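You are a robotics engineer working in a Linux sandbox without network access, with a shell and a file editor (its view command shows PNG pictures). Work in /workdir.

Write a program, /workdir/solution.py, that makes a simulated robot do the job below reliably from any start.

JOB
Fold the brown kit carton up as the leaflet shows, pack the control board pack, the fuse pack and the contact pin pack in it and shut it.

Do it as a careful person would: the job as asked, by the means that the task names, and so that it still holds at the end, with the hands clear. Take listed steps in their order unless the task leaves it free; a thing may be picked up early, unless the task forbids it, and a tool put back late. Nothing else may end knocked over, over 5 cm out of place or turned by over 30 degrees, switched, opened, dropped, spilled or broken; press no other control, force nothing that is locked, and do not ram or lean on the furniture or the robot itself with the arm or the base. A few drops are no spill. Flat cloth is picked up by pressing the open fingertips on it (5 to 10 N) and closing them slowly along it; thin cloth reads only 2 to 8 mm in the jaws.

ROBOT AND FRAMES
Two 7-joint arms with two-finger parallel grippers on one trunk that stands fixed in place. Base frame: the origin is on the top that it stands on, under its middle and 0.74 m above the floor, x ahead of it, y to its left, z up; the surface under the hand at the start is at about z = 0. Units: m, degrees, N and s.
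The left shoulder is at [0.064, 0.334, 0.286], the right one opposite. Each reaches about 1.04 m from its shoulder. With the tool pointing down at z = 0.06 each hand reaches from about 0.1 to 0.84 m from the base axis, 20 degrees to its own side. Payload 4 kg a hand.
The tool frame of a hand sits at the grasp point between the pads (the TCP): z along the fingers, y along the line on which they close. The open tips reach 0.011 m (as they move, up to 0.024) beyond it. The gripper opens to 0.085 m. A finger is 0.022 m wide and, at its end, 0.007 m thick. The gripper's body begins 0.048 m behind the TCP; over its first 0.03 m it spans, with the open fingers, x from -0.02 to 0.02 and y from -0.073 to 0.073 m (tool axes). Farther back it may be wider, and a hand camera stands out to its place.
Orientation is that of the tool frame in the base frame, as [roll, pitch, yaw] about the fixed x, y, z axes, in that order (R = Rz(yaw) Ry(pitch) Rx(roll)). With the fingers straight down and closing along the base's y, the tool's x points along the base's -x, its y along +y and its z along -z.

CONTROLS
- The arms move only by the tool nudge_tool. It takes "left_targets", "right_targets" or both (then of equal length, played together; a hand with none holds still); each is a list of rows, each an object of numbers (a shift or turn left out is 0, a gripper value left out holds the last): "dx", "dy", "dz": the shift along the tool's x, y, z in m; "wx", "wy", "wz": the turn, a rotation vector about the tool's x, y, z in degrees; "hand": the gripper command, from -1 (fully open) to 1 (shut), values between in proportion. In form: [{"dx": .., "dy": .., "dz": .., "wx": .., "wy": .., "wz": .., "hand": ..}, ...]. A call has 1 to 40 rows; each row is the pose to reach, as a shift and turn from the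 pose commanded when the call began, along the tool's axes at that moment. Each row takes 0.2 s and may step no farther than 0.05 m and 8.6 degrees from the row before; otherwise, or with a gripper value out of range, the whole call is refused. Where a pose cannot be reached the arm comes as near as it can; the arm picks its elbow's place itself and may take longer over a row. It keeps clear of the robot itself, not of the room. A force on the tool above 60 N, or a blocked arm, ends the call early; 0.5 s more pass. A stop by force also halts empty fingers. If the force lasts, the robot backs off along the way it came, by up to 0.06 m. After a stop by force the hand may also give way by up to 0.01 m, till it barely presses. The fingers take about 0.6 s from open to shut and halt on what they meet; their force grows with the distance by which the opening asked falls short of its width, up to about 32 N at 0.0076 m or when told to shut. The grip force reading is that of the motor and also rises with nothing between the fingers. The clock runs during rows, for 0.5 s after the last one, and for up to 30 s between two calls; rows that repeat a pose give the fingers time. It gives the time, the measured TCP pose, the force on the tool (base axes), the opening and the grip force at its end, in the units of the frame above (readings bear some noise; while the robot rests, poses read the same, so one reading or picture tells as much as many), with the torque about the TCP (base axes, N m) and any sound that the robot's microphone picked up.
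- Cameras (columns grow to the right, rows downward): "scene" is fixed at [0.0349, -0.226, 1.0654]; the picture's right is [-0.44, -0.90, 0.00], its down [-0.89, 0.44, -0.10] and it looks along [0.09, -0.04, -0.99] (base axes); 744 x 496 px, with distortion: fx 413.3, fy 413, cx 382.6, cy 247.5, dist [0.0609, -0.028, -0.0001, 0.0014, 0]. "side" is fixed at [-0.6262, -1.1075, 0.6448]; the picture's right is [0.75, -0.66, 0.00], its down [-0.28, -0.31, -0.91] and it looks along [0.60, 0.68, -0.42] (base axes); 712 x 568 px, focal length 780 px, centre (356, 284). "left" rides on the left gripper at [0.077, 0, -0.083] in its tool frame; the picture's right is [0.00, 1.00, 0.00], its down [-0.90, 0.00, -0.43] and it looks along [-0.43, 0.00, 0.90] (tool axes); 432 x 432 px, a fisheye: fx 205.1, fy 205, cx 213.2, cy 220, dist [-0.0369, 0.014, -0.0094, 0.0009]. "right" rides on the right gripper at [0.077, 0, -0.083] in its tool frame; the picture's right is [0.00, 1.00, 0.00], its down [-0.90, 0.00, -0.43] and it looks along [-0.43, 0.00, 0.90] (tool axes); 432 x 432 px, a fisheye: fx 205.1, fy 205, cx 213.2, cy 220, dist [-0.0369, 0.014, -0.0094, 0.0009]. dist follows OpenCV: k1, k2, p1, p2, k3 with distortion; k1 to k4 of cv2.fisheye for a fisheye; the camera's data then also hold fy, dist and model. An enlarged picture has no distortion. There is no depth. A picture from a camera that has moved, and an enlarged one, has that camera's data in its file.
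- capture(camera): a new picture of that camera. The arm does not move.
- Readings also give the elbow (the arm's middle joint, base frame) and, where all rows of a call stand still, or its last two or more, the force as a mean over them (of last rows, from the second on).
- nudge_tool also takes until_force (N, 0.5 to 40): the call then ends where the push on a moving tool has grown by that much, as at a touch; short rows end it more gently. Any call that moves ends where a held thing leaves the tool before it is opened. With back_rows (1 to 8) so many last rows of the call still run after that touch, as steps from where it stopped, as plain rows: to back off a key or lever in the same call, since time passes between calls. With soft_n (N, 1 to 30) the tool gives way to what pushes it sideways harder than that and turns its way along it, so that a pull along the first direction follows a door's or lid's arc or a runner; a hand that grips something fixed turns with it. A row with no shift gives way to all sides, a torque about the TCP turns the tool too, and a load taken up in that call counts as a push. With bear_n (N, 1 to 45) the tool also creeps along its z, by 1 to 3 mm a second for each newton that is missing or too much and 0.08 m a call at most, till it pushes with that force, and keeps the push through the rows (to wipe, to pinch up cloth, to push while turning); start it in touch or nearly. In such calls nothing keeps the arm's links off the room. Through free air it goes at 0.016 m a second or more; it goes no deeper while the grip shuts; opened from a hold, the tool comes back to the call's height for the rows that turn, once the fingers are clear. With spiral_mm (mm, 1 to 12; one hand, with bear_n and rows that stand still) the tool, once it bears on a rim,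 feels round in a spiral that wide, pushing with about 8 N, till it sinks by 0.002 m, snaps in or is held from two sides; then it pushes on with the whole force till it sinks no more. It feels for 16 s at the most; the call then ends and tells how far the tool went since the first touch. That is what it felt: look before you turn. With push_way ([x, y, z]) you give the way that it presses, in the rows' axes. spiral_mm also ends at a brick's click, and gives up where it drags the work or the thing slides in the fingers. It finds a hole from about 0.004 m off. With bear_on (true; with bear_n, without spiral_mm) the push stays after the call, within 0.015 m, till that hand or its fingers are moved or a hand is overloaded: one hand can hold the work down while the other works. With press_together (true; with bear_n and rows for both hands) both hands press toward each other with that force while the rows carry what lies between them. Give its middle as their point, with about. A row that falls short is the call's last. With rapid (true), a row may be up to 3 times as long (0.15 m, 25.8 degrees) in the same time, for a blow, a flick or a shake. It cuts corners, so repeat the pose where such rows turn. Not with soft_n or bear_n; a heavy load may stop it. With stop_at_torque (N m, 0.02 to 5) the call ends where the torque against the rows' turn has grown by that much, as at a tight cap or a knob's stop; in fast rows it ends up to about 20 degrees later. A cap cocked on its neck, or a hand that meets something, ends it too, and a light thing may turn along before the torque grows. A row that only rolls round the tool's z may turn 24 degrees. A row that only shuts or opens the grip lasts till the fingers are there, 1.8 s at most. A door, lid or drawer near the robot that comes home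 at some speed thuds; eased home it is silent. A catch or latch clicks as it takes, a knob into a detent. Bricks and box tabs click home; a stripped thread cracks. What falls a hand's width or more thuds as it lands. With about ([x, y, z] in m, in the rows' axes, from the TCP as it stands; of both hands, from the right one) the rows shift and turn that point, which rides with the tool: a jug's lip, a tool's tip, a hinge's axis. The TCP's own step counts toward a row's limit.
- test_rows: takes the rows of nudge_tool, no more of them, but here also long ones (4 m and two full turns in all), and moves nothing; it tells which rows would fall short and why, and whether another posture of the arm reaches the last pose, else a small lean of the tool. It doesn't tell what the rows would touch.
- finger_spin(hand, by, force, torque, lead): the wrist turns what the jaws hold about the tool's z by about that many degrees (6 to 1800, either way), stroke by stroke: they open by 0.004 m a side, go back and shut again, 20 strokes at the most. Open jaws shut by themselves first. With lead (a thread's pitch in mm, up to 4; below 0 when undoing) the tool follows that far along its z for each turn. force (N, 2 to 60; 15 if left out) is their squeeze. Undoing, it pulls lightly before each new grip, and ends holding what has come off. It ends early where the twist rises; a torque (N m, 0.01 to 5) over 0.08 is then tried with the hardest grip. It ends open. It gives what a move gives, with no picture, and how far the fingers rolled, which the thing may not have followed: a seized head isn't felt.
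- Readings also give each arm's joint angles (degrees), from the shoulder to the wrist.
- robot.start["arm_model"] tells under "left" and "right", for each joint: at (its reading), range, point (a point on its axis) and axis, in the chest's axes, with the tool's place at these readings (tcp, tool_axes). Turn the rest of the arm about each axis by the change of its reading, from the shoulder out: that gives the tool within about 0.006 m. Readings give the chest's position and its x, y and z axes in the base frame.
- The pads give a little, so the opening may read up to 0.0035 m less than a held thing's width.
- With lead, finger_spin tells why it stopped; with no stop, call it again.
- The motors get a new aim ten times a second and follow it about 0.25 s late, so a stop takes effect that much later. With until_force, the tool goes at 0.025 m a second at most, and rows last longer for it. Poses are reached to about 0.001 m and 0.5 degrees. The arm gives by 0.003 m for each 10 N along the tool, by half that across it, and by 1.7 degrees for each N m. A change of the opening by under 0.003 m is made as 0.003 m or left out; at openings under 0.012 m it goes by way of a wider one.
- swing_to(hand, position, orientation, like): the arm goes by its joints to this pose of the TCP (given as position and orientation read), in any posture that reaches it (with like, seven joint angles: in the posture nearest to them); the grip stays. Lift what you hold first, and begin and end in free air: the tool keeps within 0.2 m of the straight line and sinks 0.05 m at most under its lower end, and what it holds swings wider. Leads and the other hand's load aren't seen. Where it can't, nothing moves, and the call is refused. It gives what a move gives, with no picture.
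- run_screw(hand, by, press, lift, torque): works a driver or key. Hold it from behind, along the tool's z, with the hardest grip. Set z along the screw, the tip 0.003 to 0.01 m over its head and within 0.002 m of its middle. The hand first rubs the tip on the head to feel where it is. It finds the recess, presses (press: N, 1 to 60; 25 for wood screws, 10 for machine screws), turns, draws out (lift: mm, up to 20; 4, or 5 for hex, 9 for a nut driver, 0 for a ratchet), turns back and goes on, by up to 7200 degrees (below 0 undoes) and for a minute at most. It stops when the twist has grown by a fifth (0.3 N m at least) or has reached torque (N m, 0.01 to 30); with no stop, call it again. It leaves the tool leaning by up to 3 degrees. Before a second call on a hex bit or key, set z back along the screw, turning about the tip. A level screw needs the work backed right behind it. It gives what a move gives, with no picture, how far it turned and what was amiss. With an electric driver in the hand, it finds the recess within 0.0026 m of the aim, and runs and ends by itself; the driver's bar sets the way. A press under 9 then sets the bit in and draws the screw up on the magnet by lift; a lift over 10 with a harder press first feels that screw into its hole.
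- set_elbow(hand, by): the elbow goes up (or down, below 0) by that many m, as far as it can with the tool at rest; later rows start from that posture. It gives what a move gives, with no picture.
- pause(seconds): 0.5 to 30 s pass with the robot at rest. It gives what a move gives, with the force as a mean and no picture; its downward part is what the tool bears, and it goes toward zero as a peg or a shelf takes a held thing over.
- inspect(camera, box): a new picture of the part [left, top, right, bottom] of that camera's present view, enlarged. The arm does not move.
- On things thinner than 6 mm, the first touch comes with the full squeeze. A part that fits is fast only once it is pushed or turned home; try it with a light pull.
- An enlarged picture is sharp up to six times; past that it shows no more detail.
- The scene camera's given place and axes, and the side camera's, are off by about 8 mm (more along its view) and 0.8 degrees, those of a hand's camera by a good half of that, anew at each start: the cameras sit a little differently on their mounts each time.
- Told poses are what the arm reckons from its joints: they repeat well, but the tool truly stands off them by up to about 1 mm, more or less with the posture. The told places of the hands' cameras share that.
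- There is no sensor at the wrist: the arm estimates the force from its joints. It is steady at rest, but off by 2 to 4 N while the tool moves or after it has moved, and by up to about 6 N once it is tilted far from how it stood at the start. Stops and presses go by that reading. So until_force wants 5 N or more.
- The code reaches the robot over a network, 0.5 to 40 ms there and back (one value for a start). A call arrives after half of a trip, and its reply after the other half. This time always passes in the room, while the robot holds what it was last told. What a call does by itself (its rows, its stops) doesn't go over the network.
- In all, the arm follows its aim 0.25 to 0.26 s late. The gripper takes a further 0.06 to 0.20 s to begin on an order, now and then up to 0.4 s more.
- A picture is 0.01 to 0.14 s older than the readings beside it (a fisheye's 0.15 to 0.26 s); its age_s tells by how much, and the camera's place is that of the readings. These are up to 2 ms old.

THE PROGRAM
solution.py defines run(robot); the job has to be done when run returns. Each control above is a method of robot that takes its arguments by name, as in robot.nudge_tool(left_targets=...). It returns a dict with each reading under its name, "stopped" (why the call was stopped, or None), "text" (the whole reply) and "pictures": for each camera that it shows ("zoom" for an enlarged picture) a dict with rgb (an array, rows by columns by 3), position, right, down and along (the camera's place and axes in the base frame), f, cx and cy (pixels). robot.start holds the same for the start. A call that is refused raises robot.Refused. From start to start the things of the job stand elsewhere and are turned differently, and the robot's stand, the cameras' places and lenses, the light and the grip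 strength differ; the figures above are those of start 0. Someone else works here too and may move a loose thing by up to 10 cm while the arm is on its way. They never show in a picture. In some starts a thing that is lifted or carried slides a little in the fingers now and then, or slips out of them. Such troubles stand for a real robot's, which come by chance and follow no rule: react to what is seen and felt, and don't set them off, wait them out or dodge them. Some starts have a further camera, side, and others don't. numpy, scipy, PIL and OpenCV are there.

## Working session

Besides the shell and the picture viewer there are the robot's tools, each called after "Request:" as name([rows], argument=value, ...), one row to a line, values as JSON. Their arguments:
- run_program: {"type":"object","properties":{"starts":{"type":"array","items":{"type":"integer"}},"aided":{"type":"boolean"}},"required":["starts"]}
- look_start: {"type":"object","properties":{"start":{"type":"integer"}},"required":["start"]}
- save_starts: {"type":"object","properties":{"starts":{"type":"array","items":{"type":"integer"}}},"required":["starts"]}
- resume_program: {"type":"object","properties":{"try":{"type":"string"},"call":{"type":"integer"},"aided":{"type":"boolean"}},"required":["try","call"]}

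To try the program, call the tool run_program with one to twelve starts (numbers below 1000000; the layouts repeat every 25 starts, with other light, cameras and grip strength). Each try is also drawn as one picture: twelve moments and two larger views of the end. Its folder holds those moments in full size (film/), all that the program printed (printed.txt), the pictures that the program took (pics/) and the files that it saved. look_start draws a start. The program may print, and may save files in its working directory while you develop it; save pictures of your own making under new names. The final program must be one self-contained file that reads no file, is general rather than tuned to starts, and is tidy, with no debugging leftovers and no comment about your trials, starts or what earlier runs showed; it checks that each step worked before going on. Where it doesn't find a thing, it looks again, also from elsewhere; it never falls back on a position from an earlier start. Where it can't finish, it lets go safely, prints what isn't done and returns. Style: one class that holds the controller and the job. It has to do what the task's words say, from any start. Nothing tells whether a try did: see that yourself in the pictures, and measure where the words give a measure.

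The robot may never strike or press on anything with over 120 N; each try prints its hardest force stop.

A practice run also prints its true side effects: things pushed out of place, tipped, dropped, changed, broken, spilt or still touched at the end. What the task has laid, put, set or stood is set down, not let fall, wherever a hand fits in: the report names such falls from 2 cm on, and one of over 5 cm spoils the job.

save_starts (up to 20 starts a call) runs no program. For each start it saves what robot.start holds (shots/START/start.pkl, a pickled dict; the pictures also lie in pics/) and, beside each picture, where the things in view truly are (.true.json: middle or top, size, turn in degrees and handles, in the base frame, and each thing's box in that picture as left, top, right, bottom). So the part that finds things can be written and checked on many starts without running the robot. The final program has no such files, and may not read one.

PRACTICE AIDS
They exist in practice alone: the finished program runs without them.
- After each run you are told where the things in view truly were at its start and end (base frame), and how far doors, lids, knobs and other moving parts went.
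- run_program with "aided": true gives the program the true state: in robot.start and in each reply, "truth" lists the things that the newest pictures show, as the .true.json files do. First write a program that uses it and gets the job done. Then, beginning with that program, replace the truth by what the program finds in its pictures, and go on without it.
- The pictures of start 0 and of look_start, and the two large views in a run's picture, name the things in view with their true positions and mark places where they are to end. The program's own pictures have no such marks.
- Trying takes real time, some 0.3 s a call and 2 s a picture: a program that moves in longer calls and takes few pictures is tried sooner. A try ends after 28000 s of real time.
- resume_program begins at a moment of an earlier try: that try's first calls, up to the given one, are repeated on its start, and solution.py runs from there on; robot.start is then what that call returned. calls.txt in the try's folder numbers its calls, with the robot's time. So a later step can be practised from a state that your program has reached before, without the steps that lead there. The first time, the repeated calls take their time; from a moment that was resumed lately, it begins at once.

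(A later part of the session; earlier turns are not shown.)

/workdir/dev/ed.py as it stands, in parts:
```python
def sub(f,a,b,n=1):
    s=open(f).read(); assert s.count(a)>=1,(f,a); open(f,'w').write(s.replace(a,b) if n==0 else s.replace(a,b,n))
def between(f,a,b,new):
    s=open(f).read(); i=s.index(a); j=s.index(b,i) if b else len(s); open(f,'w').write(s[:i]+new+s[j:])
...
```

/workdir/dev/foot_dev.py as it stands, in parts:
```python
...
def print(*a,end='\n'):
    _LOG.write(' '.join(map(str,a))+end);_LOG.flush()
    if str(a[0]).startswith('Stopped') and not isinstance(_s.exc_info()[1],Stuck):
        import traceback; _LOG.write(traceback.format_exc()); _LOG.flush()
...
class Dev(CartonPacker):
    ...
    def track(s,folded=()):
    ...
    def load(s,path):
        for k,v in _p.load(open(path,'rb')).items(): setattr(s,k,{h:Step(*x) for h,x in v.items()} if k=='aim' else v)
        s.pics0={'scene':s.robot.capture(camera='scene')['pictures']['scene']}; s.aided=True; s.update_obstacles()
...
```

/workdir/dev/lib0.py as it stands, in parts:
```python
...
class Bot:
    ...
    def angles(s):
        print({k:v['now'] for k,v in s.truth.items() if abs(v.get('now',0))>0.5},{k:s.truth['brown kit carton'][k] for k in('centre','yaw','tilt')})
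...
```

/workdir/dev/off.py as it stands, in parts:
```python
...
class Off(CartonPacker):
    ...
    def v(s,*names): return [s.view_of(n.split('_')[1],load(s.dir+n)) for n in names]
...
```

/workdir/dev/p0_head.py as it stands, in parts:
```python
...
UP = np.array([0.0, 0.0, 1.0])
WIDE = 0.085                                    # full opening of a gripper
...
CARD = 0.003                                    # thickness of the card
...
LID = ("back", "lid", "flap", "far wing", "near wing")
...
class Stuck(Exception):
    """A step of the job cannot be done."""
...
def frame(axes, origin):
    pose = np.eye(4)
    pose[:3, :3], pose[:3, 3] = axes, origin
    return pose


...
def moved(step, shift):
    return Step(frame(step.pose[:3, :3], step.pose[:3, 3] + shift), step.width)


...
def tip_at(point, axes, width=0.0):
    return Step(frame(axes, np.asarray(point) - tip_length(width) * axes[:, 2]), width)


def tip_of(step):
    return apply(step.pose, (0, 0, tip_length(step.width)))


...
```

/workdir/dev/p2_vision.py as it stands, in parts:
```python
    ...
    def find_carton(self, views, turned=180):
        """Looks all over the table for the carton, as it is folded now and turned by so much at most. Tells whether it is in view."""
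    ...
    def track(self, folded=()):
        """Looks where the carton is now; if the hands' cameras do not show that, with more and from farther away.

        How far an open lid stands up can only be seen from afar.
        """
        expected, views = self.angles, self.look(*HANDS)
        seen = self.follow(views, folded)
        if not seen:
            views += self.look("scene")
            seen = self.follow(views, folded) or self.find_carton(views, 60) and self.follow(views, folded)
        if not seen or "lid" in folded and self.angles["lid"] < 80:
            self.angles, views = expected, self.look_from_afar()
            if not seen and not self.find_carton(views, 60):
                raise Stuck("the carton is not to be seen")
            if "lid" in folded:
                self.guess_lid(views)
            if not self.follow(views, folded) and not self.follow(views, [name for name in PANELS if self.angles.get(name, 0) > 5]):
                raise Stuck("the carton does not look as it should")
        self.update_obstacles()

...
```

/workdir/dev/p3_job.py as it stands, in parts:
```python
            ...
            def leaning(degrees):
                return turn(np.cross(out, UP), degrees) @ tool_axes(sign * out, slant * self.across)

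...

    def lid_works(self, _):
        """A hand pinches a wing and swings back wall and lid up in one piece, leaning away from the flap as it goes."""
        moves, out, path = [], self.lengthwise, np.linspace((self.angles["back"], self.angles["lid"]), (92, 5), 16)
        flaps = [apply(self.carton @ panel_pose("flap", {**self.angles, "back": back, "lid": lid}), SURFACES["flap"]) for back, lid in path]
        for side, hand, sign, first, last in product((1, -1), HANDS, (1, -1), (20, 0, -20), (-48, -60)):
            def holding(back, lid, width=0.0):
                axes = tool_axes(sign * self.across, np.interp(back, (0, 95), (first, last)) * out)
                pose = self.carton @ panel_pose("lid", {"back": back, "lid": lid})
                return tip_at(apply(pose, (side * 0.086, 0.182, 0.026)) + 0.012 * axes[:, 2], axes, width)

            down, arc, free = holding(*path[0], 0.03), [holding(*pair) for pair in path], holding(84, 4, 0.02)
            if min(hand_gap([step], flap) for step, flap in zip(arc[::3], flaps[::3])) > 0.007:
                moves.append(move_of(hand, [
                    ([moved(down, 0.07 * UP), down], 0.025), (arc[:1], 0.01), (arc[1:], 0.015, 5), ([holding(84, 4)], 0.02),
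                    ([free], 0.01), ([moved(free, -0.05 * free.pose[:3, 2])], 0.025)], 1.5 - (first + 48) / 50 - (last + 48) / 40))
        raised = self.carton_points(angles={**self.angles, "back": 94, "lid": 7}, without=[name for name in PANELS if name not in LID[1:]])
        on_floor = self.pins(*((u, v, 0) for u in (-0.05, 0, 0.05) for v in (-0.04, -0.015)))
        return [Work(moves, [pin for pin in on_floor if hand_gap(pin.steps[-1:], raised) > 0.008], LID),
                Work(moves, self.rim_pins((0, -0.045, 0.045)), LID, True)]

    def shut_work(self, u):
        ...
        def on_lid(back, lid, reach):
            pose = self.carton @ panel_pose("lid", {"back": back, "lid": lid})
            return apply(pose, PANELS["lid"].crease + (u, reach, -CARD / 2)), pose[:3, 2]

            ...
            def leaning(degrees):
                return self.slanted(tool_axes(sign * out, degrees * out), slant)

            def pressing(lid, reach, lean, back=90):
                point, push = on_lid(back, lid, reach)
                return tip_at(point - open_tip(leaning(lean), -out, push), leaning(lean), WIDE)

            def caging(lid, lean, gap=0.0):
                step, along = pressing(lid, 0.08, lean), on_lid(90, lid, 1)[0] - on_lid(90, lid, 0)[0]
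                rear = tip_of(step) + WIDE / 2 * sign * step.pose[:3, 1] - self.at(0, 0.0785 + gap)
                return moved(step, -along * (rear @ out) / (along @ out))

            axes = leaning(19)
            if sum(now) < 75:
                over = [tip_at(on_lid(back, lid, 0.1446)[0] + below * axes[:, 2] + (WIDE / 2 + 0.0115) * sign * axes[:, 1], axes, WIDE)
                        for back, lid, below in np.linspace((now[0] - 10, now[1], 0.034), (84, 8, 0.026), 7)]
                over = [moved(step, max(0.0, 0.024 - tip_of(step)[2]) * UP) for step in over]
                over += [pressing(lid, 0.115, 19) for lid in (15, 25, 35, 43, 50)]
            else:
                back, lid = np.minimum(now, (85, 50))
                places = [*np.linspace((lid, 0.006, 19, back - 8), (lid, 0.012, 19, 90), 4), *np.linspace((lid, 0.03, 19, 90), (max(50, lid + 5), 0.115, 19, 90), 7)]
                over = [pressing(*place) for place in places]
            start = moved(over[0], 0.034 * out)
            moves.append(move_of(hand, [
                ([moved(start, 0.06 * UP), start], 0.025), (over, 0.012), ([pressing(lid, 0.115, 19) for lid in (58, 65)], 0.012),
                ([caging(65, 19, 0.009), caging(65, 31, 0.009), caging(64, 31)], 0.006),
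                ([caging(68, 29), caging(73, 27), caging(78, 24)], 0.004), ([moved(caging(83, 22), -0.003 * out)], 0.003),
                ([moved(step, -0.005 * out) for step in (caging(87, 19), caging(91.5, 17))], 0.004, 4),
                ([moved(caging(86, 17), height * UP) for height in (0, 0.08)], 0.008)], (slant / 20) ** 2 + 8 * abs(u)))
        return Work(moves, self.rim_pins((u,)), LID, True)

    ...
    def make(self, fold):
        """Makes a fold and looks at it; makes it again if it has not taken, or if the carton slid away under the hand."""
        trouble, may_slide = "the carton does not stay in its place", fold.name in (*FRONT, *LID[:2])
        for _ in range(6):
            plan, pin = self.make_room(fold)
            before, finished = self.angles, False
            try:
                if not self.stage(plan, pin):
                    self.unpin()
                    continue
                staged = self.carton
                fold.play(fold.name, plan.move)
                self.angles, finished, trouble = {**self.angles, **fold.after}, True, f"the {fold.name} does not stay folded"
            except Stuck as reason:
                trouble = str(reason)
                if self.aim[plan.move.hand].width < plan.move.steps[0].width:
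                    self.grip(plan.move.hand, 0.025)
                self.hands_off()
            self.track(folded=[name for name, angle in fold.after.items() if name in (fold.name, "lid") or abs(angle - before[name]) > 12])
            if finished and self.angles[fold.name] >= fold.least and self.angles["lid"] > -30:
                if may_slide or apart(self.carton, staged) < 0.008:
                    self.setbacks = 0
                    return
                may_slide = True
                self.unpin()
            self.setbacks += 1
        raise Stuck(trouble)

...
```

```bash
cd /workdir/dev; export OMP_NUM_THREADS=1 OPENBLAS_NUM_THREADS=1; cat > /tmp/e.py <<'EOF'
from ed import *
sub(V,'''            if not seen and not self.find_carton(views, 60):
                raise Stuck("the carton is not to be seen")
''','''            if not seen:
                self.find_carton(views, 60)
''')
sub(V,'"the carton does not look as it should"','"the carton is not to be seen as it should be"')
between(J,'    def lid_works(self, _):','        flaps = [','''    def lid_works(self, _):
        """A hand pinches a wing and swings back wall and lid up, leaning away from the flap as it goes.

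        The lid runs a little ahead, so that the twist of the pinch cannot snap its crease through backward.
        """
        moves, out, backs = [], self.lengthwise, np.linspace(self.angles["back"], 92, 16)
        path = np.column_stack([backs, np.interp(backs, backs[[0, 2, -3, -1]], (self.angles["lid"], 15, 15, 5))])
''')
sub(J,'np.interp(back, (0, 95), (first, last))','np.interp(back + lid, (0, 100), (first, last))')
between(J,'            axes = leaning(19)\n','            start = moved(over[0]','''            axes, over, (back, lid) = leaning(19), [], np.clip(now, (0, 8), (85, 50))
            if sum(now) < 75:
                over = [tip_at(on_lid(*angles, 0.1446)[0] + below * axes[:, 2] + (WIDE / 2 + 0.0115) * sign * axes[:, 1], axes, WIDE)
                        for *angles, below in np.linspace((now[0] - 10, now[1], 0.034), (84, 8, 0.026), 7)]
                over, back = [moved(step, max(0.0, 0.024 - tip_of(step)[2]) * UP) for step in over], 90
            if self.setbacks or not -25 < now[1] < 15:      # once bent, the lid gives before the back wall does, unless pushed at its root
                places = [*np.linspace((lid, 0.006, 19, back - 8), (lid, 0.012, 19, 90), 4),
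                          *np.linspace((lid, 0.02, 19, 90), (52, 0.06, 19, 90), 5), (52, 0.09, 19), (52, 0.115, 19)]
            else:
                places = [(lid, 0.115, 19) for lid in (15, 25, 35, 43, 50)]
            over += [pressing(*place) for place in places]
''')
sub(J,' and self.angles["lid"] > -30:',':')
EOF
cat ed.py; PYTHONPATH=. python3 /tmp/e.py; sed -n 346,425p p3_job.py
cat > /tmp/a.py <<'EOF'
import sys; sys.path.insert(0,'/workdir/dev')
from off import *
d=Off('085_start210',10); d.camera_errors=pickle.load(open('/tmp/err210.pkl','rb'))
base={**d.angles,'far side':89,'near side':89,'far front ear':90,'near front ear':90,'far back ear':85,'near back ear':85,'front':90,'rim':88,'inner':91,'flap':55,'far wing':93,'near wing':93,'back':37,'lid':-4}
a=np.radians(168); pose=frame(np.column_stack([-np.array([np.cos(a),np.sin(a),0]),(-np.sin(a),np.cos(a),0),UP]),(.2432,.003,CARD/2))
d.look=lambda *c: d.v('906_left','907_right') if len(c)==2 else d.v('909_scene')
d.look_from_afar=lambda: d.v('916_scene','917_left','918_right')
for b,l in((34,-31),(37,-24),(37,-4),(45,-28)):
    d.carton,d.angles=pose,{**base,'back':b,'lid':l}
    d.track(['lid','back','flap']); print(d.carton[:2,3],{k:round(v) for k,v in d.angles.items() if k in LID})
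EOF
time python3 /tmp/a.py
```

```text
def sub(f,a,b,n=1):
    s=open(f).read(); assert s.count(a)>=1,(f,a); open(f,'w').write(s.replace(a,b) if n==0 else s.replace(a,b,n))
def between(f,a,b,new):
    s=open(f).read(); i=s.index(a); j=s.index(b,i) if b else len(s); open(f,'w').write(s[:i]+new+s[j:])
H,M,V,J,D=['/workdir/dev/'+f for f in('p0_head.py','p1_motion.py','p2_vision.py','p3_job.py','foot_dev.py')]
    # ------------------------------------------------------------------ the back wall and the lid

    def lid_works(self, _):
        """A hand pinches a wing and swings back wall and lid up, leaning away from the flap as it goes.

        The lid runs a little ahead, so that the twist of the pinch cannot snap its crease through backward.
        """
        moves, out, backs = [], self.lengthwise, np.linspace(self.angles["back"], 92, 16)
        path = np.column_stack([backs, np.interp(backs, backs[[0, 2, -3, -1]], (self.angles["lid"], 15, 15, 5))])
        flaps = [apply(self.carton @ panel_pose("flap", {**self.angles, "back": back, "lid": lid}), SURFACES["flap"]) for back, lid in path]
        for side, hand, sign, first, last in product((1, -1), HANDS, (1, -1), (20, 0, -20), (-48, -60)):
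            def holding(back, lid, width=0.0):
                axes = tool_axes(sign * self.across, np.interp(back + lid, (0, 100), (first, last)) * out)
                pose = self.carton @ panel_pose("lid", {"back": back, "lid": lid})
                return tip_at(apply(pose, (side * 0.086, 0.182, 0.026)) + 0.012 * axes[:, 2], axes, width)

            down, arc, free = holding(*path[0], 0.03), [holding(*pair) for pair in path], holding(84, 4, 0.02)
            if min(hand_gap([step], flap) for step, flap in zip(arc[::3], flaps[::3])) > 0.007:
                moves.append(move_of(hand, [
                    ([moved(down, 0.07 * UP), down], 0.025), (arc[:1], 0.01), (arc[1:], 0.015, 5), ([holding(84, 4)], 0.02),
                    ([free], 0.01), ([moved(free, -0.05 * free.pose[:3, 2])], 0.025)], 1.5 - (first + 48) / 50 - (last + 48) / 40))
        raised = self.carton_points(angles={**self.angles, "back": 94, "lid": 7}, without=[name for name in PANELS if name not in LID[1:]])
        on_floor = self.pins(*((u, v, 0) for u in (-0.05, 0, 0.05) for v in (-0.04, -0.015)))
        return [Work(moves, [pin for pin in on_floor if hand_gap(pin.steps[-1:], raised) > 0.008], LID),
                Work(moves, self.rim_pins((0, -0.045, 0.045)), LID, True)]

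    def shut_work(self, u):
        """One open finger carries the lid over, drawing it forward, which keeps the back wall up.
        Then the hand slides back till its other finger stands behind the back wall, and presses the lid home."""
        moves, out, now = [], self.lengthwise, (self.angles["back"], self.angles["lid"])

        def on_lid(back, lid, reach):
            pose = self.carton @ panel_pose("lid", {"back": back, "lid": lid})
            return apply(pose, PANELS["lid"].crease + (u, reach, -CARD / 2)), pose[:3, 2]

        for hand, sign, slant in product(HANDS, (1, -1), (0, 13, 24)):
            def leaning(degrees):
                return self.slanted(tool_axes(sign * out, degrees * out), slant)

            def pressing(lid, reach, lean, back=90):
                point, push = on_lid(back, lid, reach)
                return tip_at(point - open_tip(leaning(lean), -out, push), leaning(lean), WIDE)

            def caging(lid, lean, gap=0.0):
                step, along = pressing(lid, 0.08, lean), on_lid(90, lid, 1)[0] - on_lid(90, lid, 0)[0]
                rear = tip_of(step) + WIDE / 2 * sign * step.pose[:3, 1] - self.at(0, 0.0785 + gap)
                return moved(step, -along * (rear @ out) / (along @ out))

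            axes, over, (back, lid) = leaning(19), [], np.clip(now, (0, 8), (85, 50))
            if sum(now) < 75:
                over = [tip_at(on_lid(*angles, 0.1446)[0] + below * axes[:, 2] + (WIDE / 2 + 0.0115) * sign * axes[:, 1], axes, WIDE)
                        for *angles, below in np.linspace((now[0] - 10, now[1], 0.034), (84, 8, 0.026), 7)]
                over, back = [moved(step, max(0.0, 0.024 - tip_of(step)[2]) * UP) for step in over], 90
            if self.setbacks or not -25 < now[1] < 15:      # once bent, the lid gives before the back wall does, unless pushed at its root
                places = [*np.linspace((lid, 0.006, 19, back - 8), (lid, 0.012, 19, 90), 4),
                          *np.linspace((lid, 0.02, 19, 90), (52, 0.06, 19, 90), 5), (52, 0.09, 19), (52, 0.115, 19)]
            else:
                places = [(lid, 0.115, 19) for lid in (15, 25, 35, 43, 50)]
            over += [pressing(*place) for place in places]
            start = moved(over[0], 0.034 * out)
            moves.append(move_of(hand, [
                ([moved(start, 0.06 * UP), start], 0.025), (over, 0.012), ([pressing(lid, 0.115, 19) for lid in (58, 65)], 0.012),
                ([caging(65, 19, 0.009), caging(65, 31, 0.009), caging(64, 31)], 0.006),
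                ([caging(68, 29), caging(73, 27), caging(78, 24)], 0.004), ([moved(caging(83, 22), -0.003 * out)], 0.003),
                ([moved(step, -0.005 * out) for step in (caging(87, 19), caging(91.5, 17))], 0.004, 4),
                ([moved(caging(86, 17), height * UP) for height in (0, 0.08)], 0.008)], (slant / 20) ** 2 + 8 * abs(u)))
        return Work(moves, self.rim_pins((u,)), LID, True)

    def shut_works(self, _):
        return (self.shut_work(u) for u in (0.03, 0, 0.045))

    def tuck_steps(self, u, pinning, farther):
        """The pinning hand leaves the rim, folds the flap in with the edge of its fingertips, goes down with it
        and draws back. It goes a little farther than the flap, since both hands give."""
        lean = np.degrees(np.arctan2(pinning[:, 2] @ self.lengthwise, -pinning[2, 2]))
        axes = turn(np.cross(UP, self.lengthwise), lean - 13) @ pinning

        def on_flap(lid, flap, reach, beyond):
            pose = self.carton @ panel_pose("flap", {"back": 90, "lid": lid, "flap": flap})
            return self.corner_at(apply(pose, PANELS["flap"].crease + (u, reach, -CARD / 2)) + beyond * self.lengthwise, axes)
[0.2447 0.001 ] {'back': 42, 'lid': 22, 'flap': 56, 'far wing': 94, 'near wing': 93}
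[0.2447 0.001 ] {'back': 42, 'lid': 22, 'flap': 56, 'far wing': 94, 'near wing': 93}
[0.2447 0.001 ] {'back': 42, 'lid': 22, 'flap': 56, 'far wing': 94, 'near wing': 93}
[0.2447 0.001 ] {'back': 42, 'lid': 22, 'flap': 56, 'far wing': 94, 'near wing': 93}
real	0m39.303s
user	0m37.587s
sys	0m2.110s
```

```bash
cd /workdir/dev; ls; cat mk.sh mkfinal.sh; cat foot_dev.py; cat t0.py; cat foot_final.py; diff <(cat p0_head.py p1_motion.py p2_vision.py p3_job.py foot_final.py) /tmp/sol_085.py
```

```text
blank.png
col.py
common.py
e1.py
ed.py
fake.py
foot_dev.py
foot_final.py
kin.py
lf.py
lg.sh
lib0.py
log.sh
logs.sh
maps.py
mk.sh
mkfinal.sh
mp.py
off.py
p0_head.py
p1_motion.py
p2_vision.py
p3_job.py
pk.py
pk2.py
pv.py
rec.py
rp.py
s1.png
s2.png
sheet.py
st.py
stats.py
sw.py
t.py
t0.py
t2.py
t3.py
t4.py
t5.py
t6.py
tt.py
v1.py
v2.py
v3.py
v4.py
w1.py
w2.py
why.py
zs.py
#!/bin/bash
cd /workdir; cat dev/p0_head.py dev/p1_motion.py $(ls dev/p2_vision.py 2>/dev/null) dev/p3_job.py dev/foot_dev.py dev/${1:-t.py} > solution.py; python3 -m py_compile solution.py
#!/bin/bash
cd /workdir; cat dev/p0_head.py dev/p1_motion.py dev/p2_vision.py dev/p3_job.py dev/foot_final.py > solution.py; python3 -m py_compile solution.py

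import time as _t, os
from PIL import Image
np.set_printoptions(precision=4,suppress=True,linewidth=200)
_LOG=open('log.txt','w')
def print(*a,end='\n'):
    _LOG.write(' '.join(map(str,a))+end);_LOG.flush()
    if str(a[0]).startswith('Stopped') and not isinstance(_s.exc_info()[1],Stuck):
        import traceback; _LOG.write(traceback.format_exc()); _LOG.flush()
class Spy:
    def __init__(s,r): s.r=r;s.start=r.start;s.Refused=r.Refused;s.truth={};s.n=0;s.take(r.start);s.verbose=False
    def take(s,r):
        s.fresh={t['name'].replace('brown kit carton ',''):t for t in r.get('truth') or []}; s.truth.update(s.fresh)
    def __getattr__(s,k):
        def f(**a):
            try: r=getattr(s.r,k)(**a)
            except s.Refused as e:
                print('  REFUSED',k,a.get('hand'),str(e)[:160]); raise
            s.n+=1; s.take(r)
            ex=[l for l in r['text'].split('\n') if not l.startswith(('time','left_','right_','chest','left joints','right joints')) and 'of its own' not in l]
            ex=[e for e in ex if e and e!='taken' and 'stops so far' not in e and 'as much as was asked' not in e]
            if ex: print('  #%d'%s.n,k,[e[:200] for e in ex])
            return r
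        return f
class Dev(CartonPacker):
    loud=False; rescue=False; watch=None; show=()
    def __init__(s,robot):
        super().__init__(Spy(robot)); s.pics0=robot.start['pictures']; s.records=[]; s.aided=bool(robot.start.get('truth')); s.c0=_t.process_time()
    def T(s): return '#%d t%.0f c%.0f'%(s.robot.n,s.state['time'],_t.process_time()-s.c0)
    def local(s,p): return np.round(apply(np.linalg.inv(s.carton),p)*1000+(0,0,1.5),1)
    def play(s,paths,pace=0.02,**o):
        ok=super().play(paths,pace,**o)
        if s.loud==2:
            s.robot.capture(camera='scene'); s.seen=dict(s.robot.fresh); pose,ang=s.true_state()
            if pose is not None: print('   w',[round(ang.get(x,999)) for x in('back','lid','flap')],s.local(pose[:3,3])[:2],'%.1f'%turn_between(s.carton,pose),end=' ')
        if s.loud or not ok and not o:
            for h in paths: print('  '+s.T(),h[0],'tip',s.local(tip_of(s.measured(h))),'lag',np.round(s.carton[:3,:3].T@s.lag(h)*1000,1),'F',np.round(s.carton[:3,:3].T@s.state[h+'_force'],0),'w',s.state[h+'_grip_width'],'' if ok else 'SHORT')
        return ok
    def names(s,side):
        far='right' if side>0 else 'left'; near='left' if side>0 else 'right'
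        m={'front':'front wall','rim':'wall top','inner':'inner wall','back':'back wall','lid':'lid','flap':'lid flap'}
        for e,t in(('far',far),('near',near)):
            m.update({e+' side':t+' side',e+' front ear':t+' front ear',e+' back ear':t+' back ear',e+' wing':t+' lid wing'})
        return m
    def look(s,*cams):
        out=[]
        for c in cams:
            v=super().look(c)[0]; s.seen.update(s.robot.fresh); out.append(v)
            s.shots.append(dict(n=s.robot.n,camera=c,joints={h:s.state[h+'_joint angles'] for h in HANDS},widths={h:s.aim[h].width for h in HANDS}))
        return out
    seen={}; shots=[]
    def true_state(s):
        seen=s.seen; T=seen.get('brown kit carton')
        if not T: return None,{}
        a=np.radians(T['yaw']); side=1 if np.cos(a)>0 else -1; c=np.array(T['centre'][:2]); src=[(0,0)];dst=[c]
        for n,p in(('front wall',(0,-.0767)),('back wall',(0,.0767)),('right side',(.0916,0)),('left side',(-.0916,0))):
            if n in seen: src.append(p);dst.append(seen[n]['pivot'][:2])
        def res(x):
            R=np.array([[np.cos(x[2]),-np.sin(x[2])],[np.sin(x[2]),np.cos(x[2])]])
            return np.r_[(np.array(src)@R.T+x[:2]-dst).ravel(),0.1*(x[2]-a)]
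        x=least_squares(res,[*c,a]).x; a=x[2]
        return frame(np.column_stack([side*np.array([np.cos(a),np.sin(a),0]),(-np.sin(a),np.cos(a),0),UP]),(*x[:2],CARD/2)),{k:seen[n]['now'] for k,n in s.names(side).items() if n in seen}
    def report(s,what,folded=(),failed=False):
        pose,ang=s.true_state()
        if pose is None: print(s.T(),what,s.carton[:2,3],{k:round(s.angles[k]) for k in folded}); return
        e=np.round((s.carton-pose)[:2,3]*1000,1); y=turn_between(pose,s.carton)
        off={k:(round(s.angles[k]),round(v)) for k,v in ang.items() if k in folded or abs(s.angles[k]-v)>(14 if 'ear' in k or k in('rim','inner') else 5)}
        bad=failed or apart(pose,s.carton)>0.004 or any(abs(a-b)>20 for k,(a,b) in off.items() if k not in('rim','inner'))
        if bad or off or apart(pose,s.carton)>0.0025 or what!='track': print(s.T(),'BADVISION' if bad else '',what,pose[:2,3].round(3),'%.0f'%np.degrees(pose[1,0]),'err',e,'%.1f'%y,off or '','shots%d'%len(s.shots) if len(s.shots)>2 else '')
        if bad and s.rescue: s.carton=pose; s.angles={**s.angles,**ang}; s.update_obstacles()
        return pose,ang
    def track(s,folded=()):
        s.seen={}; s.shots=[]; rec=dict(n=s.robot.n,carton=s.carton,angles=s.angles,folded=list(folded),errors=dict(s.camera_errors),casts=dict(s.casts),shots=s.shots); failed=False; old=s.carton
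        try: super().track(folded)
        except Stuck as e:
            print(s.T(),'TRACK FAILED',e); failed=True
            if not(s.aided and s.rescue): raise
        finally:
            rec['got']=(s.carton,s.angles); rec['truth']=s.true_state(); s.records.append(rec); _p.dump(s.records,open('records.pkl','wb'))
        s.report('moved%.0f'%(1000*apart(old,s.carton)) if apart(old,s.carton)>0.005 else 'track',folded,failed)
    def survey(s):
        try: super().survey()
        except Stuck as e:
            print('SURVEY FAILED',e); raise
        s.report('survey'); len(s.packs)<3 and print('packs',list(s.packs))
        _p.dump({k:getattr(s,k) for k in('wall','inland','open','clutter','leaflet','packs','carton','camera_errors')},open('map.pkl','wb'))
    def find_pack(s,name,views):
        ok=super().find_pack(name,views); t=s.robot.truth.get(name)
        if ok and t and len(views)==1:
            e=(s.packs[name][:2,3]-t['centre'][:2])*1000; y=(turn_between(np.eye(4),s.packs[name])-t['yaw']+90)%180-90
            if np.abs(e).max()>2.5 or abs(y)>2: print('  pack err',name.split()[-2],views[0].camera,e.round(1),'%.1f'%y)
        if not ok: print(s.T(),'pack not seen',name.split()[-2],[v.camera for v in views][:3])
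        return ok
    def track_leaflet(s,last):
        e=s.leaflet; super().track_leaflet(last); t=s.robot.truth.get('leaflet'); f=lambda p:'%s %.1f'%(p[:2,3].round(3),turn_between(np.eye(4),p))
        if t: p=on_table(*t['centre'][:2],t['yaw']+90); t=f(shifted(p,*(-.0965*p[:2,0]),0))+' tilt %s'%t['tilt']
        print(s.T(),'leaflet from',f(last),'aim',f(e),'seen',f(s.leaflet),'true',t)
    def zoom(s,cam,p,half=0.16):
        c=s.pics0.get(cam) or s.pics0['scene']; cam=cam if cam in s.pics0 else 'scene'
        q=(np.array(p)-c['position'])@np.array([c['right'],c['down'],c['along']]).T
        u,v,w=c['cx']+c['f']*q[0]/q[2],c['cy']+c['f']*q[1]/q[2],c['f']*half/q[2]; H,W=c['rgb'].shape[:2]
        s.robot.inspect(camera=cam,box=[int(max(0,u-w)),int(max(0,v-.75*w)),int(min(W-1,u+w)),int(min(H-1,v+.75*w))])
    def route(s,hand,goal,width,direct,ceiling=None):
        r=super().route(hand,goal,width,direct,ceiling)
        if ceiling and (not r and ceiling>.3 or r and os.environ.get('V')): print(s.T(),'low route',ceiling,r and len(r),s.forward(hand,s.joints(hand))[0][:2,3].round(2),s.forward(hand,goal)[0][:2,3].round(2))
        return r
    def stage(s,plan,pin):
        z=lambda st:' '.join('%.1f'%v for v in s.carton[:3,:2].T@st.pose[:3,2])+' '+'uv'[int(abs(s.lengthwise@st.pose[:3,1])>.7)]
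        print(s.T(),'==',s.now,plan.move.hand[0],z(plan.move.steps[0]),'c%.1f'%plan.cost,*(('pin','%.2f,%.2f'%pin.move.tag[:2],z(pin.move.steps[0]),'c%.1f'%pin.cost) if pin else ()))
        return super().stage(plan,pin)
    def do(s,hand,stroke,shift=0.0):
        w=s.watch and s.watch(s,stroke)
        if not w: return super().do(hand,stroke,shift)
        n,names=w; parts=[stroke.steps[k:k+n] for k in range(0,len(stroke.steps),n)]
        for k,p in enumerate(parts):
            super().do(hand,Stroke(p,stroke.pace,stroke.hold if k==len(parts)-1 else 0),shift)
            s.robot.capture(camera=hand); s.seen=dict(s.robot.fresh); ang=s.true_state()[1]
            print('   w',hand[0],s.local(tip_of(s.measured(hand))),'lag',np.round(s.carton[:3,:3].T@s.lag(hand)*1000,1),'F',np.round(s.carton[:3,:3].T@s.state[hand+'_force'],0),'%.0f'%(1000*s.state[hand+'_grip_width']),[round(ang.get(x,999)) for x in names])
    def make(s,fold):
        s.now=fold.name; s.works=fold.works.__name__; super().make(fold); s.save()
        if fold.name in('near back ear','rim','lid'): s.zoom('side',s.at(0,0,0.03),0.17)
    def shut(s,*a):
        s.loud=2*s.aided
        try: super().shut(*a)
        finally: s.loud=False
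    def save(s): _p.dump({k:{h:tuple(v) for h,v in s.aim.items()} if k=='aim' else getattr(s,k) for k in STATE},open('state%d.pkl'%s.robot.n,'wb'))
    def load(s,path):
        for k,v in _p.load(open(path,'rb')).items(): setattr(s,k,{h:Step(*x) for h,x in v.items()} if k=='aim' else v)
        s.pics0={'scene':s.robot.capture(camera='scene')['pictures']['scene']}; s.aided=True; s.update_obstacles()
    def hands_off(s):
        e=_s.exc_info()[1]
        if e: print(s.T(),'TROUBLE',e)
        super().hands_off()
    def station_for(s,fold):
        p=super().station_for(fold); print(s.T(),'station',fold.name,p[:2,3].round(3),'%.0f'%np.degrees(p[1,0]),'here' if p is s.carton else ''); return p
    def set_aside(s,name,swept,g=()):
        super().set_aside(name,swept,g); print(s.T(),'aside',name.split()[-2],s.packs[name][:2,3].round(2))
    def pack(s,name):
        super().pack(name); print(s.T(),'packed',name.split()[-2],(s.packed[name][:2,3]*1000).round(0)); s.save()
STATE=('aim','pinning','carrying','carton','planned','angles','leaflet','leaflet_home','clutter','packs','packed','casts','camera_errors','wall','inland','open')
import pickle as _p, sys as _s
def run(robot):
    d=Dev(robot)
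    try: trial(d)
    except Stuck as e: print('STUCK',e)
    except Exception:
        import traceback; print(traceback.format_exc())
    print(d.T(),'END')
def trial(d): d.run()


def run(robot):
    CartonPacker(robot).run()
1054,1055c1054,1055
<             if not seen:
<                 self.find_carton(views, 60)
---
>             if not seen and not self.find_carton(views, 60):
>                 raise Stuck("the carton is not to be seen")
1059c1059
<                 raise Stuck("the carton is not to be seen as it should be")
---
>                 raise Stuck("the carton does not look as it should")
1476,1481c1476,1477
<         """A hand pinches a wing and swings back wall and lid up, leaning away from the flap as it goes.
< 
<         The lid runs a little ahead, so that the twist of the pinch cannot snap its crease through backward.
<         """
<         moves, out, backs = [], self.lengthwise, np.linspace(self.angles["back"], 92, 16)
<         path = np.column_stack([backs, np.interp(backs, backs[[0, 2, -3, -1]], (self.angles["lid"], 15, 15, 5))])
---
>         """A hand pinches a wing and swings back wall and lid up in one piece, leaning away from the flap as it goes."""
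>         moves, out, path = [], self.lengthwise, np.linspace((self.angles["back"], self.angles["lid"]), (92, 5), 16)
1485c1481
<                 axes = tool_axes(sign * self.across, np.interp(back + lid, (0, 100), (first, last)) * out)
---
>                 axes = tool_axes(sign * self.across, np.interp(back, (0, 95), (first, last)) * out)
1521c1517
<             axes, over, (back, lid) = leaning(19), [], np.clip(now, (0, 8), (85, 50))
---
>             axes = leaning(19)
1523,1528c1519,1522
<                 over = [tip_at(on_lid(*angles, 0.1446)[0] + below * axes[:, 2] + (WIDE / 2 + 0.0115) * sign * axes[:, 1], axes, WIDE)
<                         for *angles, below in np.linspace((now[0] - 10, now[1], 0.034), (84, 8, 0.026), 7)]
<                 over, back = [moved(step, max(0.0, 0.024 - tip_of(step)[2]) * UP) for step in over], 90
<             if self.setbacks or not -25 < now[1] < 15:      # once bent, the lid gives before the back wall does, unless pushed at its root
<                 places = [*np.linspace((lid, 0.006, 19, back - 8), (lid, 0.012, 19, 90), 4),
<                           *np.linspace((lid, 0.02, 19, 90), (52, 0.06, 19, 90), 5), (52, 0.09, 19), (52, 0.115, 19)]
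---
>                 over = [tip_at(on_lid(back, lid, 0.1446)[0] + below * axes[:, 2] + (WIDE / 2 + 0.0115) * sign * axes[:, 1], axes, WIDE)
>                         for back, lid, below in np.linspace((now[0] - 10, now[1], 0.034), (84, 8, 0.026), 7)]
>                 over = [moved(step, max(0.0, 0.024 - tip_of(step)[2]) * UP) for step in over]
>                 over += [pressing(lid, 0.115, 19) for lid in (15, 25, 35, 43, 50)]
1530,1531c1524,1526
<                 places = [(lid, 0.115, 19) for lid in (15, 25, 35, 43, 50)]
<             over += [pressing(*place) for place in places]
---
>                 back, lid = np.minimum(now, (85, 50))
>                 places = [*np.linspace((lid, 0.006, 19, back - 8), (lid, 0.012, 19, 90), 4), *np.linspace((lid, 0.03, 19, 90), (max(50, lid + 5), 0.115, 19, 90), 7)]
>                 over = [pressing(*place) for place in places]
2026c2021
<             if finished and self.angles[fold.name] >= fold.least:
---
>             if finished and self.angles[fold.name] >= fold.least and self.angles["lid"] > -30:
```

```bash
cd /workdir/dev; sed -n 1,140p p0_head.py | head -150; grep -n "def " p3_job.py
```

```text
"""Folds the kit carton up as its leaflet shows, packs the three packs in it and shuts it."""
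import re
from collections import namedtuple
from functools import partial
from itertools import product

import cv2
import numpy as np
from scipy.optimize import least_squares
from scipy.spatial import cKDTree
from scipy.spatial.transform import Rotation

HANDS = ("left", "right")
OTHER = {"left": "right", "right": "left"}
UP = np.array([0.0, 0.0, 1.0])
WIDE = 0.085                                    # full opening of a gripper
FINGER_WIDTH, FINGER_THICK = 0.022, 0.007
CARD = 0.003                                    # thickness of the card
FAIR = 4.0                                      # plans that cost less keep well clear of limits and things
KINDS = UNKNOWN, TABLE, BROWN, WHITE, BY_ARM, PINK, GREEN, BLUE = range(8)   # what a pixel shows


def _both_halves(half):
    return half + [(-u, v) for u, v in reversed(half)]


def _blank():
    """The flat blank in mm; u runs across it, v from the front wall to the lid.

    For each panel: its parent, a point of its crease, the way from the crease outward, its outline.
    """
    def strip(parent, way, half):
        return parent, (0, half[0][1]), (0, way), _both_halves(half)

    panels = {
        "floor": (None, (0, 0), (0, 1), _both_halves([(91.5, -76.7), (91.5, 76.7)])),
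        "front": strip("floor", -1, [(93, -76.7), (93, -124.7)]),
        "rim": strip("front", -1, [(88.7, -124.7), (88.7, -131.2)]),
        "inner": strip("rim", -1, [(88.5, -131.2), (85.7, -176.2), (68, -176.2), (66, -179.5),
                                   (35, -179.5), (33, -176.2)]),
        "back": strip("floor", 1, [(91.5, 76.7), (91.5, 124.5)]),
        "lid": strip("back", 1, [(87.3, 124.5), (87.3, 267.6)]),
        "flap": strip("lid", 1, [(82, 267.6), (70.7, 307)]),
    }
    for sign, end in ((1, "far"), (-1, "near")):
        for name, parent, crease, way, outline in (
            ("side", "floor", (91.5, 0), (1, 0), [(91.5, -73.5), (139.5, -73.5), (139.5, 73.5), (91.5, 73.5)]),
            ("front ear", end + " side", (116, -73.3), (0, -1),
             [(94.6, -73.3), (137.5, -73.3), (137.5, -111.5), (127.5, -131.7), (94.6, -131.7)]),
            ("back ear", end + " side", (116, 73.3), (0, 1),
             [(94.6, 73.3), (137.5, 73.3), (137.5, 107.5), (127.5, 127.5), (94.6, 127.5)]),
            ("wing", "lid", (87, 210), (1, 0),
             [(87, 131), (95, 132.5), (103, 138), (112, 148), (120, 160), (127, 175), (127, 245.5), (87, 260)]),
        ):
            panels[f"{end} {name}"] = (parent, (sign * crease[0], crease[1]), (sign * way[0], way[1]),
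                                       [(sign * u, v) for u, v in outline])
    return panels


Panel = namedtuple("Panel", "parent crease way outline")
PANELS = {name: Panel(parent, np.array([*crease, 0.0]) / 1000, np.array([*way, 0.0]),
                      np.array([(u, v, 0.0) for u, v in outline]) / 1000)
          for name, (parent, crease, way, outline) in _blank().items()}

# The packs in the order of packing: colour; length, width and height; where each goes in the carton (u, v);
# and whether it lies there with its length across, in which case it is gripped by its ends.
Pack = namedtuple("Pack", "kind size place across")
PACKS = {"control board pack": Pack(GREEN, (0.085, 0.056, 0.020), (-0.035, -0.013), False),
         "fuse pack": Pack(PINK, (0.060, 0.040, 0.018), (0.033, 0.045), True),
         "contact pin pack": Pack(BLUE, (0.065, 0.036, 0.018), (0.037, -0.020), False)}
LEAFLET = np.array([(0, -0.21, 0), (0, 0.21, 0), (0.135, 0.21, 0.265), (0.135, -0.21, 0.265)])   # its leaning face
LEAFLET_DEPTH = 0.193

CELL = 0.005                                    # the map of the table
MAP = np.stack(np.meshgrid(np.arange(-0.4, 0.7, CELL), np.arange(-0.9, 0.9, CELL), 0.0, indexing="ij"), -1)[:, :, 0]

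# Balls round a hand, in its tool frame: x, y, z, radius, and the share of the opening that adds to y.
HAND_BALLS = np.array(
    [(0, s * y, z, r, s * k) for s in (1, -1) for y, z, r, k in
     ((0.004, 0.010, 0.012, 0.5), (0.008, -0.012, 0.014, 0.5), (0.020, -0.036, 0.020, 0.4), (0.040, -0.062, 0.022, 0.15))]
    + [(0, 0, -0.075, 0.038, 0), (0, 0, -0.12, 0.042, 0), (0, 0, -0.17, 0.044, 0), (0, 0, -0.215, 0.044, 0),
       (0, 0, -0.26, 0.046, 0), (0.082, 0, -0.092, 0.022, 0), (-0.05, 0, -0.066, 0.02, 0), (-0.05, 0, -0.095, 0.02, 0),
       (0.055, 0.025, -0.16, 0.026, 0), (0.055, -0.025, -0.16, 0.026, 0),
       (0.02, 0, 0.008, 0.03, 0), (-0.02, 0, 0.008, 0.03, 0)])
FINGER_BALLS, LOAD_BALLS = [0, 1, 4, 5], [len(HAND_BALLS) - 2, len(HAND_BALLS) - 1]
ARM_BALLS = [(1, 3, k) for k in (0.3, 0.48, 0.66, 0.84, 1.0)] + [(3, 5, k) for k in (0.2, 0.4, 0.6, 0.8, 1.0)]
RADII = np.r_[HAND_BALLS[:, 3], [0.05] * len(ARM_BALLS)]
KEEP_OFF = np.r_[HAND_BALLS[:, 3], [0.085] * 5, [0.05] * 5]      # the radii between one arm and the other

Step = namedtuple("Step", "pose width")                  # a tool pose and the opening that goes with it
Stroke = namedtuple("Stroke", "steps pace hold", defaults=[0])   # steps played in one go, then a rest in s
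Move = namedtuple("Move", "hand steps cost tag")         # one way to do a stroke
Plan = namedtuple("Plan", "move joints balls cost")      # that way, with the arm's postures along it
# A two-handed step: the ways to do it, the ways to hold the carton meanwhile, the panels that it moves,
# and whether the carton is held by its rim.
Work = namedtuple("Work", "moves pins moving by_rim", defaults=[(), False])
# A fold: its crease, the works that can make it, how one is played, the angles that it leaves, the least that will do.
Fold = namedtuple("Fold", "name works play after least")
# A picture: the camera's name, pose and lens; each pixel's colour and kind.
View = namedtuple("View", "camera pose lens colours kinds")
LID = ("back", "lid", "flap", "far wing", "near wing")
FRONT = ("front", "rim", "inner")


class Stuck(Exception):
    """A step of the job cannot be done."""


def unit(v):
    v = np.asarray(v, float)
    return v / np.linalg.norm(v, axis=-1, keepdims=True)


def turn(axis, degrees):
    x, y, z = axis
    cross = np.array([[0, -z, y], [z, 0, -x], [-y, x, 0]]) / np.sqrt(x * x + y * y + z * z)
    return np.eye(3) + np.sin(np.radians(degrees)) * cross + (1 - np.cos(np.radians(degrees))) * cross @ cross


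def frame(axes, origin):
    pose = np.eye(4)
    pose[:3, :3], pose[:3, 3] = axes, origin
    return pose


def apply(pose, points):
    return np.asarray(points, float) @ pose[:3, :3].T + pose[:3, 3]


def moved(step, shift):
    return Step(frame(step.pose[:3, :3], step.pose[:3, 3] + shift), step.width)


def tool_axes(closing, lean=(0, 0, 0)):
    """Fingers down and closing along `closing`; then the wrist leans along `lean`, by its length in degrees."""
    y = unit(closing)
    axes = np.column_stack([np.cross(y, -UP), y, -UP])
    size = np.linalg.norm(lean)
    return turn(np.cross(UP, lean), size) @ axes if size > 1e-9 else axes

3:    def at(self, u, v, height=CARD / 2):
7:    def across(self):
11:    def lengthwise(self):
14:    def crease(self, name, offset=0.0):
20:    def closings(self):
23:    def slanted(self, axes, degrees):
29:    def pins(self, *spots):
40:    def rim_pins(self, places):
49:    def corner_at(self, point, axes):
54:    def pin(self, move):
66:    def unpin(self):
71:    def rise(self, hand, height=0.09):
75:    def pair(self, fold, without=()):
98:    def stage(self, plan, pin):
113:    def corrected(self, step):
117:    def perform(self, hand, strokes, shift=0.0):
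121:    def do(self, hand, stroke, shift=0.0):
129:    def nose_at(self, point, out, axes):
134:    def lift_grips(self, out, fair_lean=20):
142:    def lift_strokes(self, crease, out, length, axes, gap=0.009):
144:        def nose(radius, degrees):
152:    def lift(self, name, move):
177:    def flat_work(self, name, length, angle, offset, spots):
190:    def side_works(self, name):
194:    def wing_works(self, name):
198:    def flap_works(self, name):
203:    def ear_works(self, name):
221:            def against(degrees, height, reach=0.042):
235:    def front_pins(self):
239:    def inner_wall(self, wall, roll):
246:    def bend_works(self, _):
260:    def pinch_works(self, _):
266:            def behind(degrees):
269:            def gripping(degrees, reach, width=0.0):
281:    def front_works(self, _):
294:    def roll_works(self, _):
302:            def leaning(degrees):
305:            def tips(*places):
324:    def roll(self, _, move):
348:    def lid_works(self, _):
357:            def holding(back, lid, width=0.0):
372:    def shut_work(self, u):
377:        def on_lid(back, lid, reach):
382:            def leaning(degrees):
385:            def pressing(lid, reach, lean, back=90):
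389:            def caging(lid, lean, gap=0.0):
414:    def shut_works(self, _):
417:    def tuck_steps(self, u, pinning, farther):
423:        def on_flap(lid, flap, reach, beyond):
433:    def shut(self, _, move):
460:    def drag_moves(self, goal):
493:    def drag(self, goal):
522:    def swept(self, after):
527:    def mount_gap(self, points):
532:    def room(self, poses):
537:    def first_stop(self, start, goal):
545:    def stations(self, after):
550:        def cost(pose):
565:    def station_for(self, fold):
584:    def slide_to(self, goal):
597:    def make_room(self, fold):
611:    def leaflet_moves(self, goal):
620:            def at_corner(pose, depth, width):
630:    def slide_leaflet(self, goal):
651:    def set_leaflet_back(self):
667:    def set_carton_clear(self):
671:        def room(pose):
679:    def restore_leaflet(self):
690:    def grasp_moves(self, name, poses, grips, spare):
703:    def take_moves(self, name, grips):
706:    def put_plans(self, name, poses, grips):
710:    def carry_plans(self, name, poses, axes):
718:    def pick(self, name, take):
742:    def holds(self):
748:    def hover(self, put):
754:    def set_down(self, hand, down, leeway=0.06):
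764:    def bare_places(self, name, swept, for_good):
781:    def set_aside(self, name, swept, next_grips=()):
783:        def ways_to(poses):
803:    def place_of(self, name):
808:    def places_for(self, name):
812:    def bring_in_reach(self, name, axes):
822:    def carry_in(self, name):
846:    def pack(self, name):
860:    def folds(self):
862:        def plain(_, move):
880:    def make(self, fold):
908:    def hands_off(self):
919:    def attempt(self, steps):
929:    def run(self):
```

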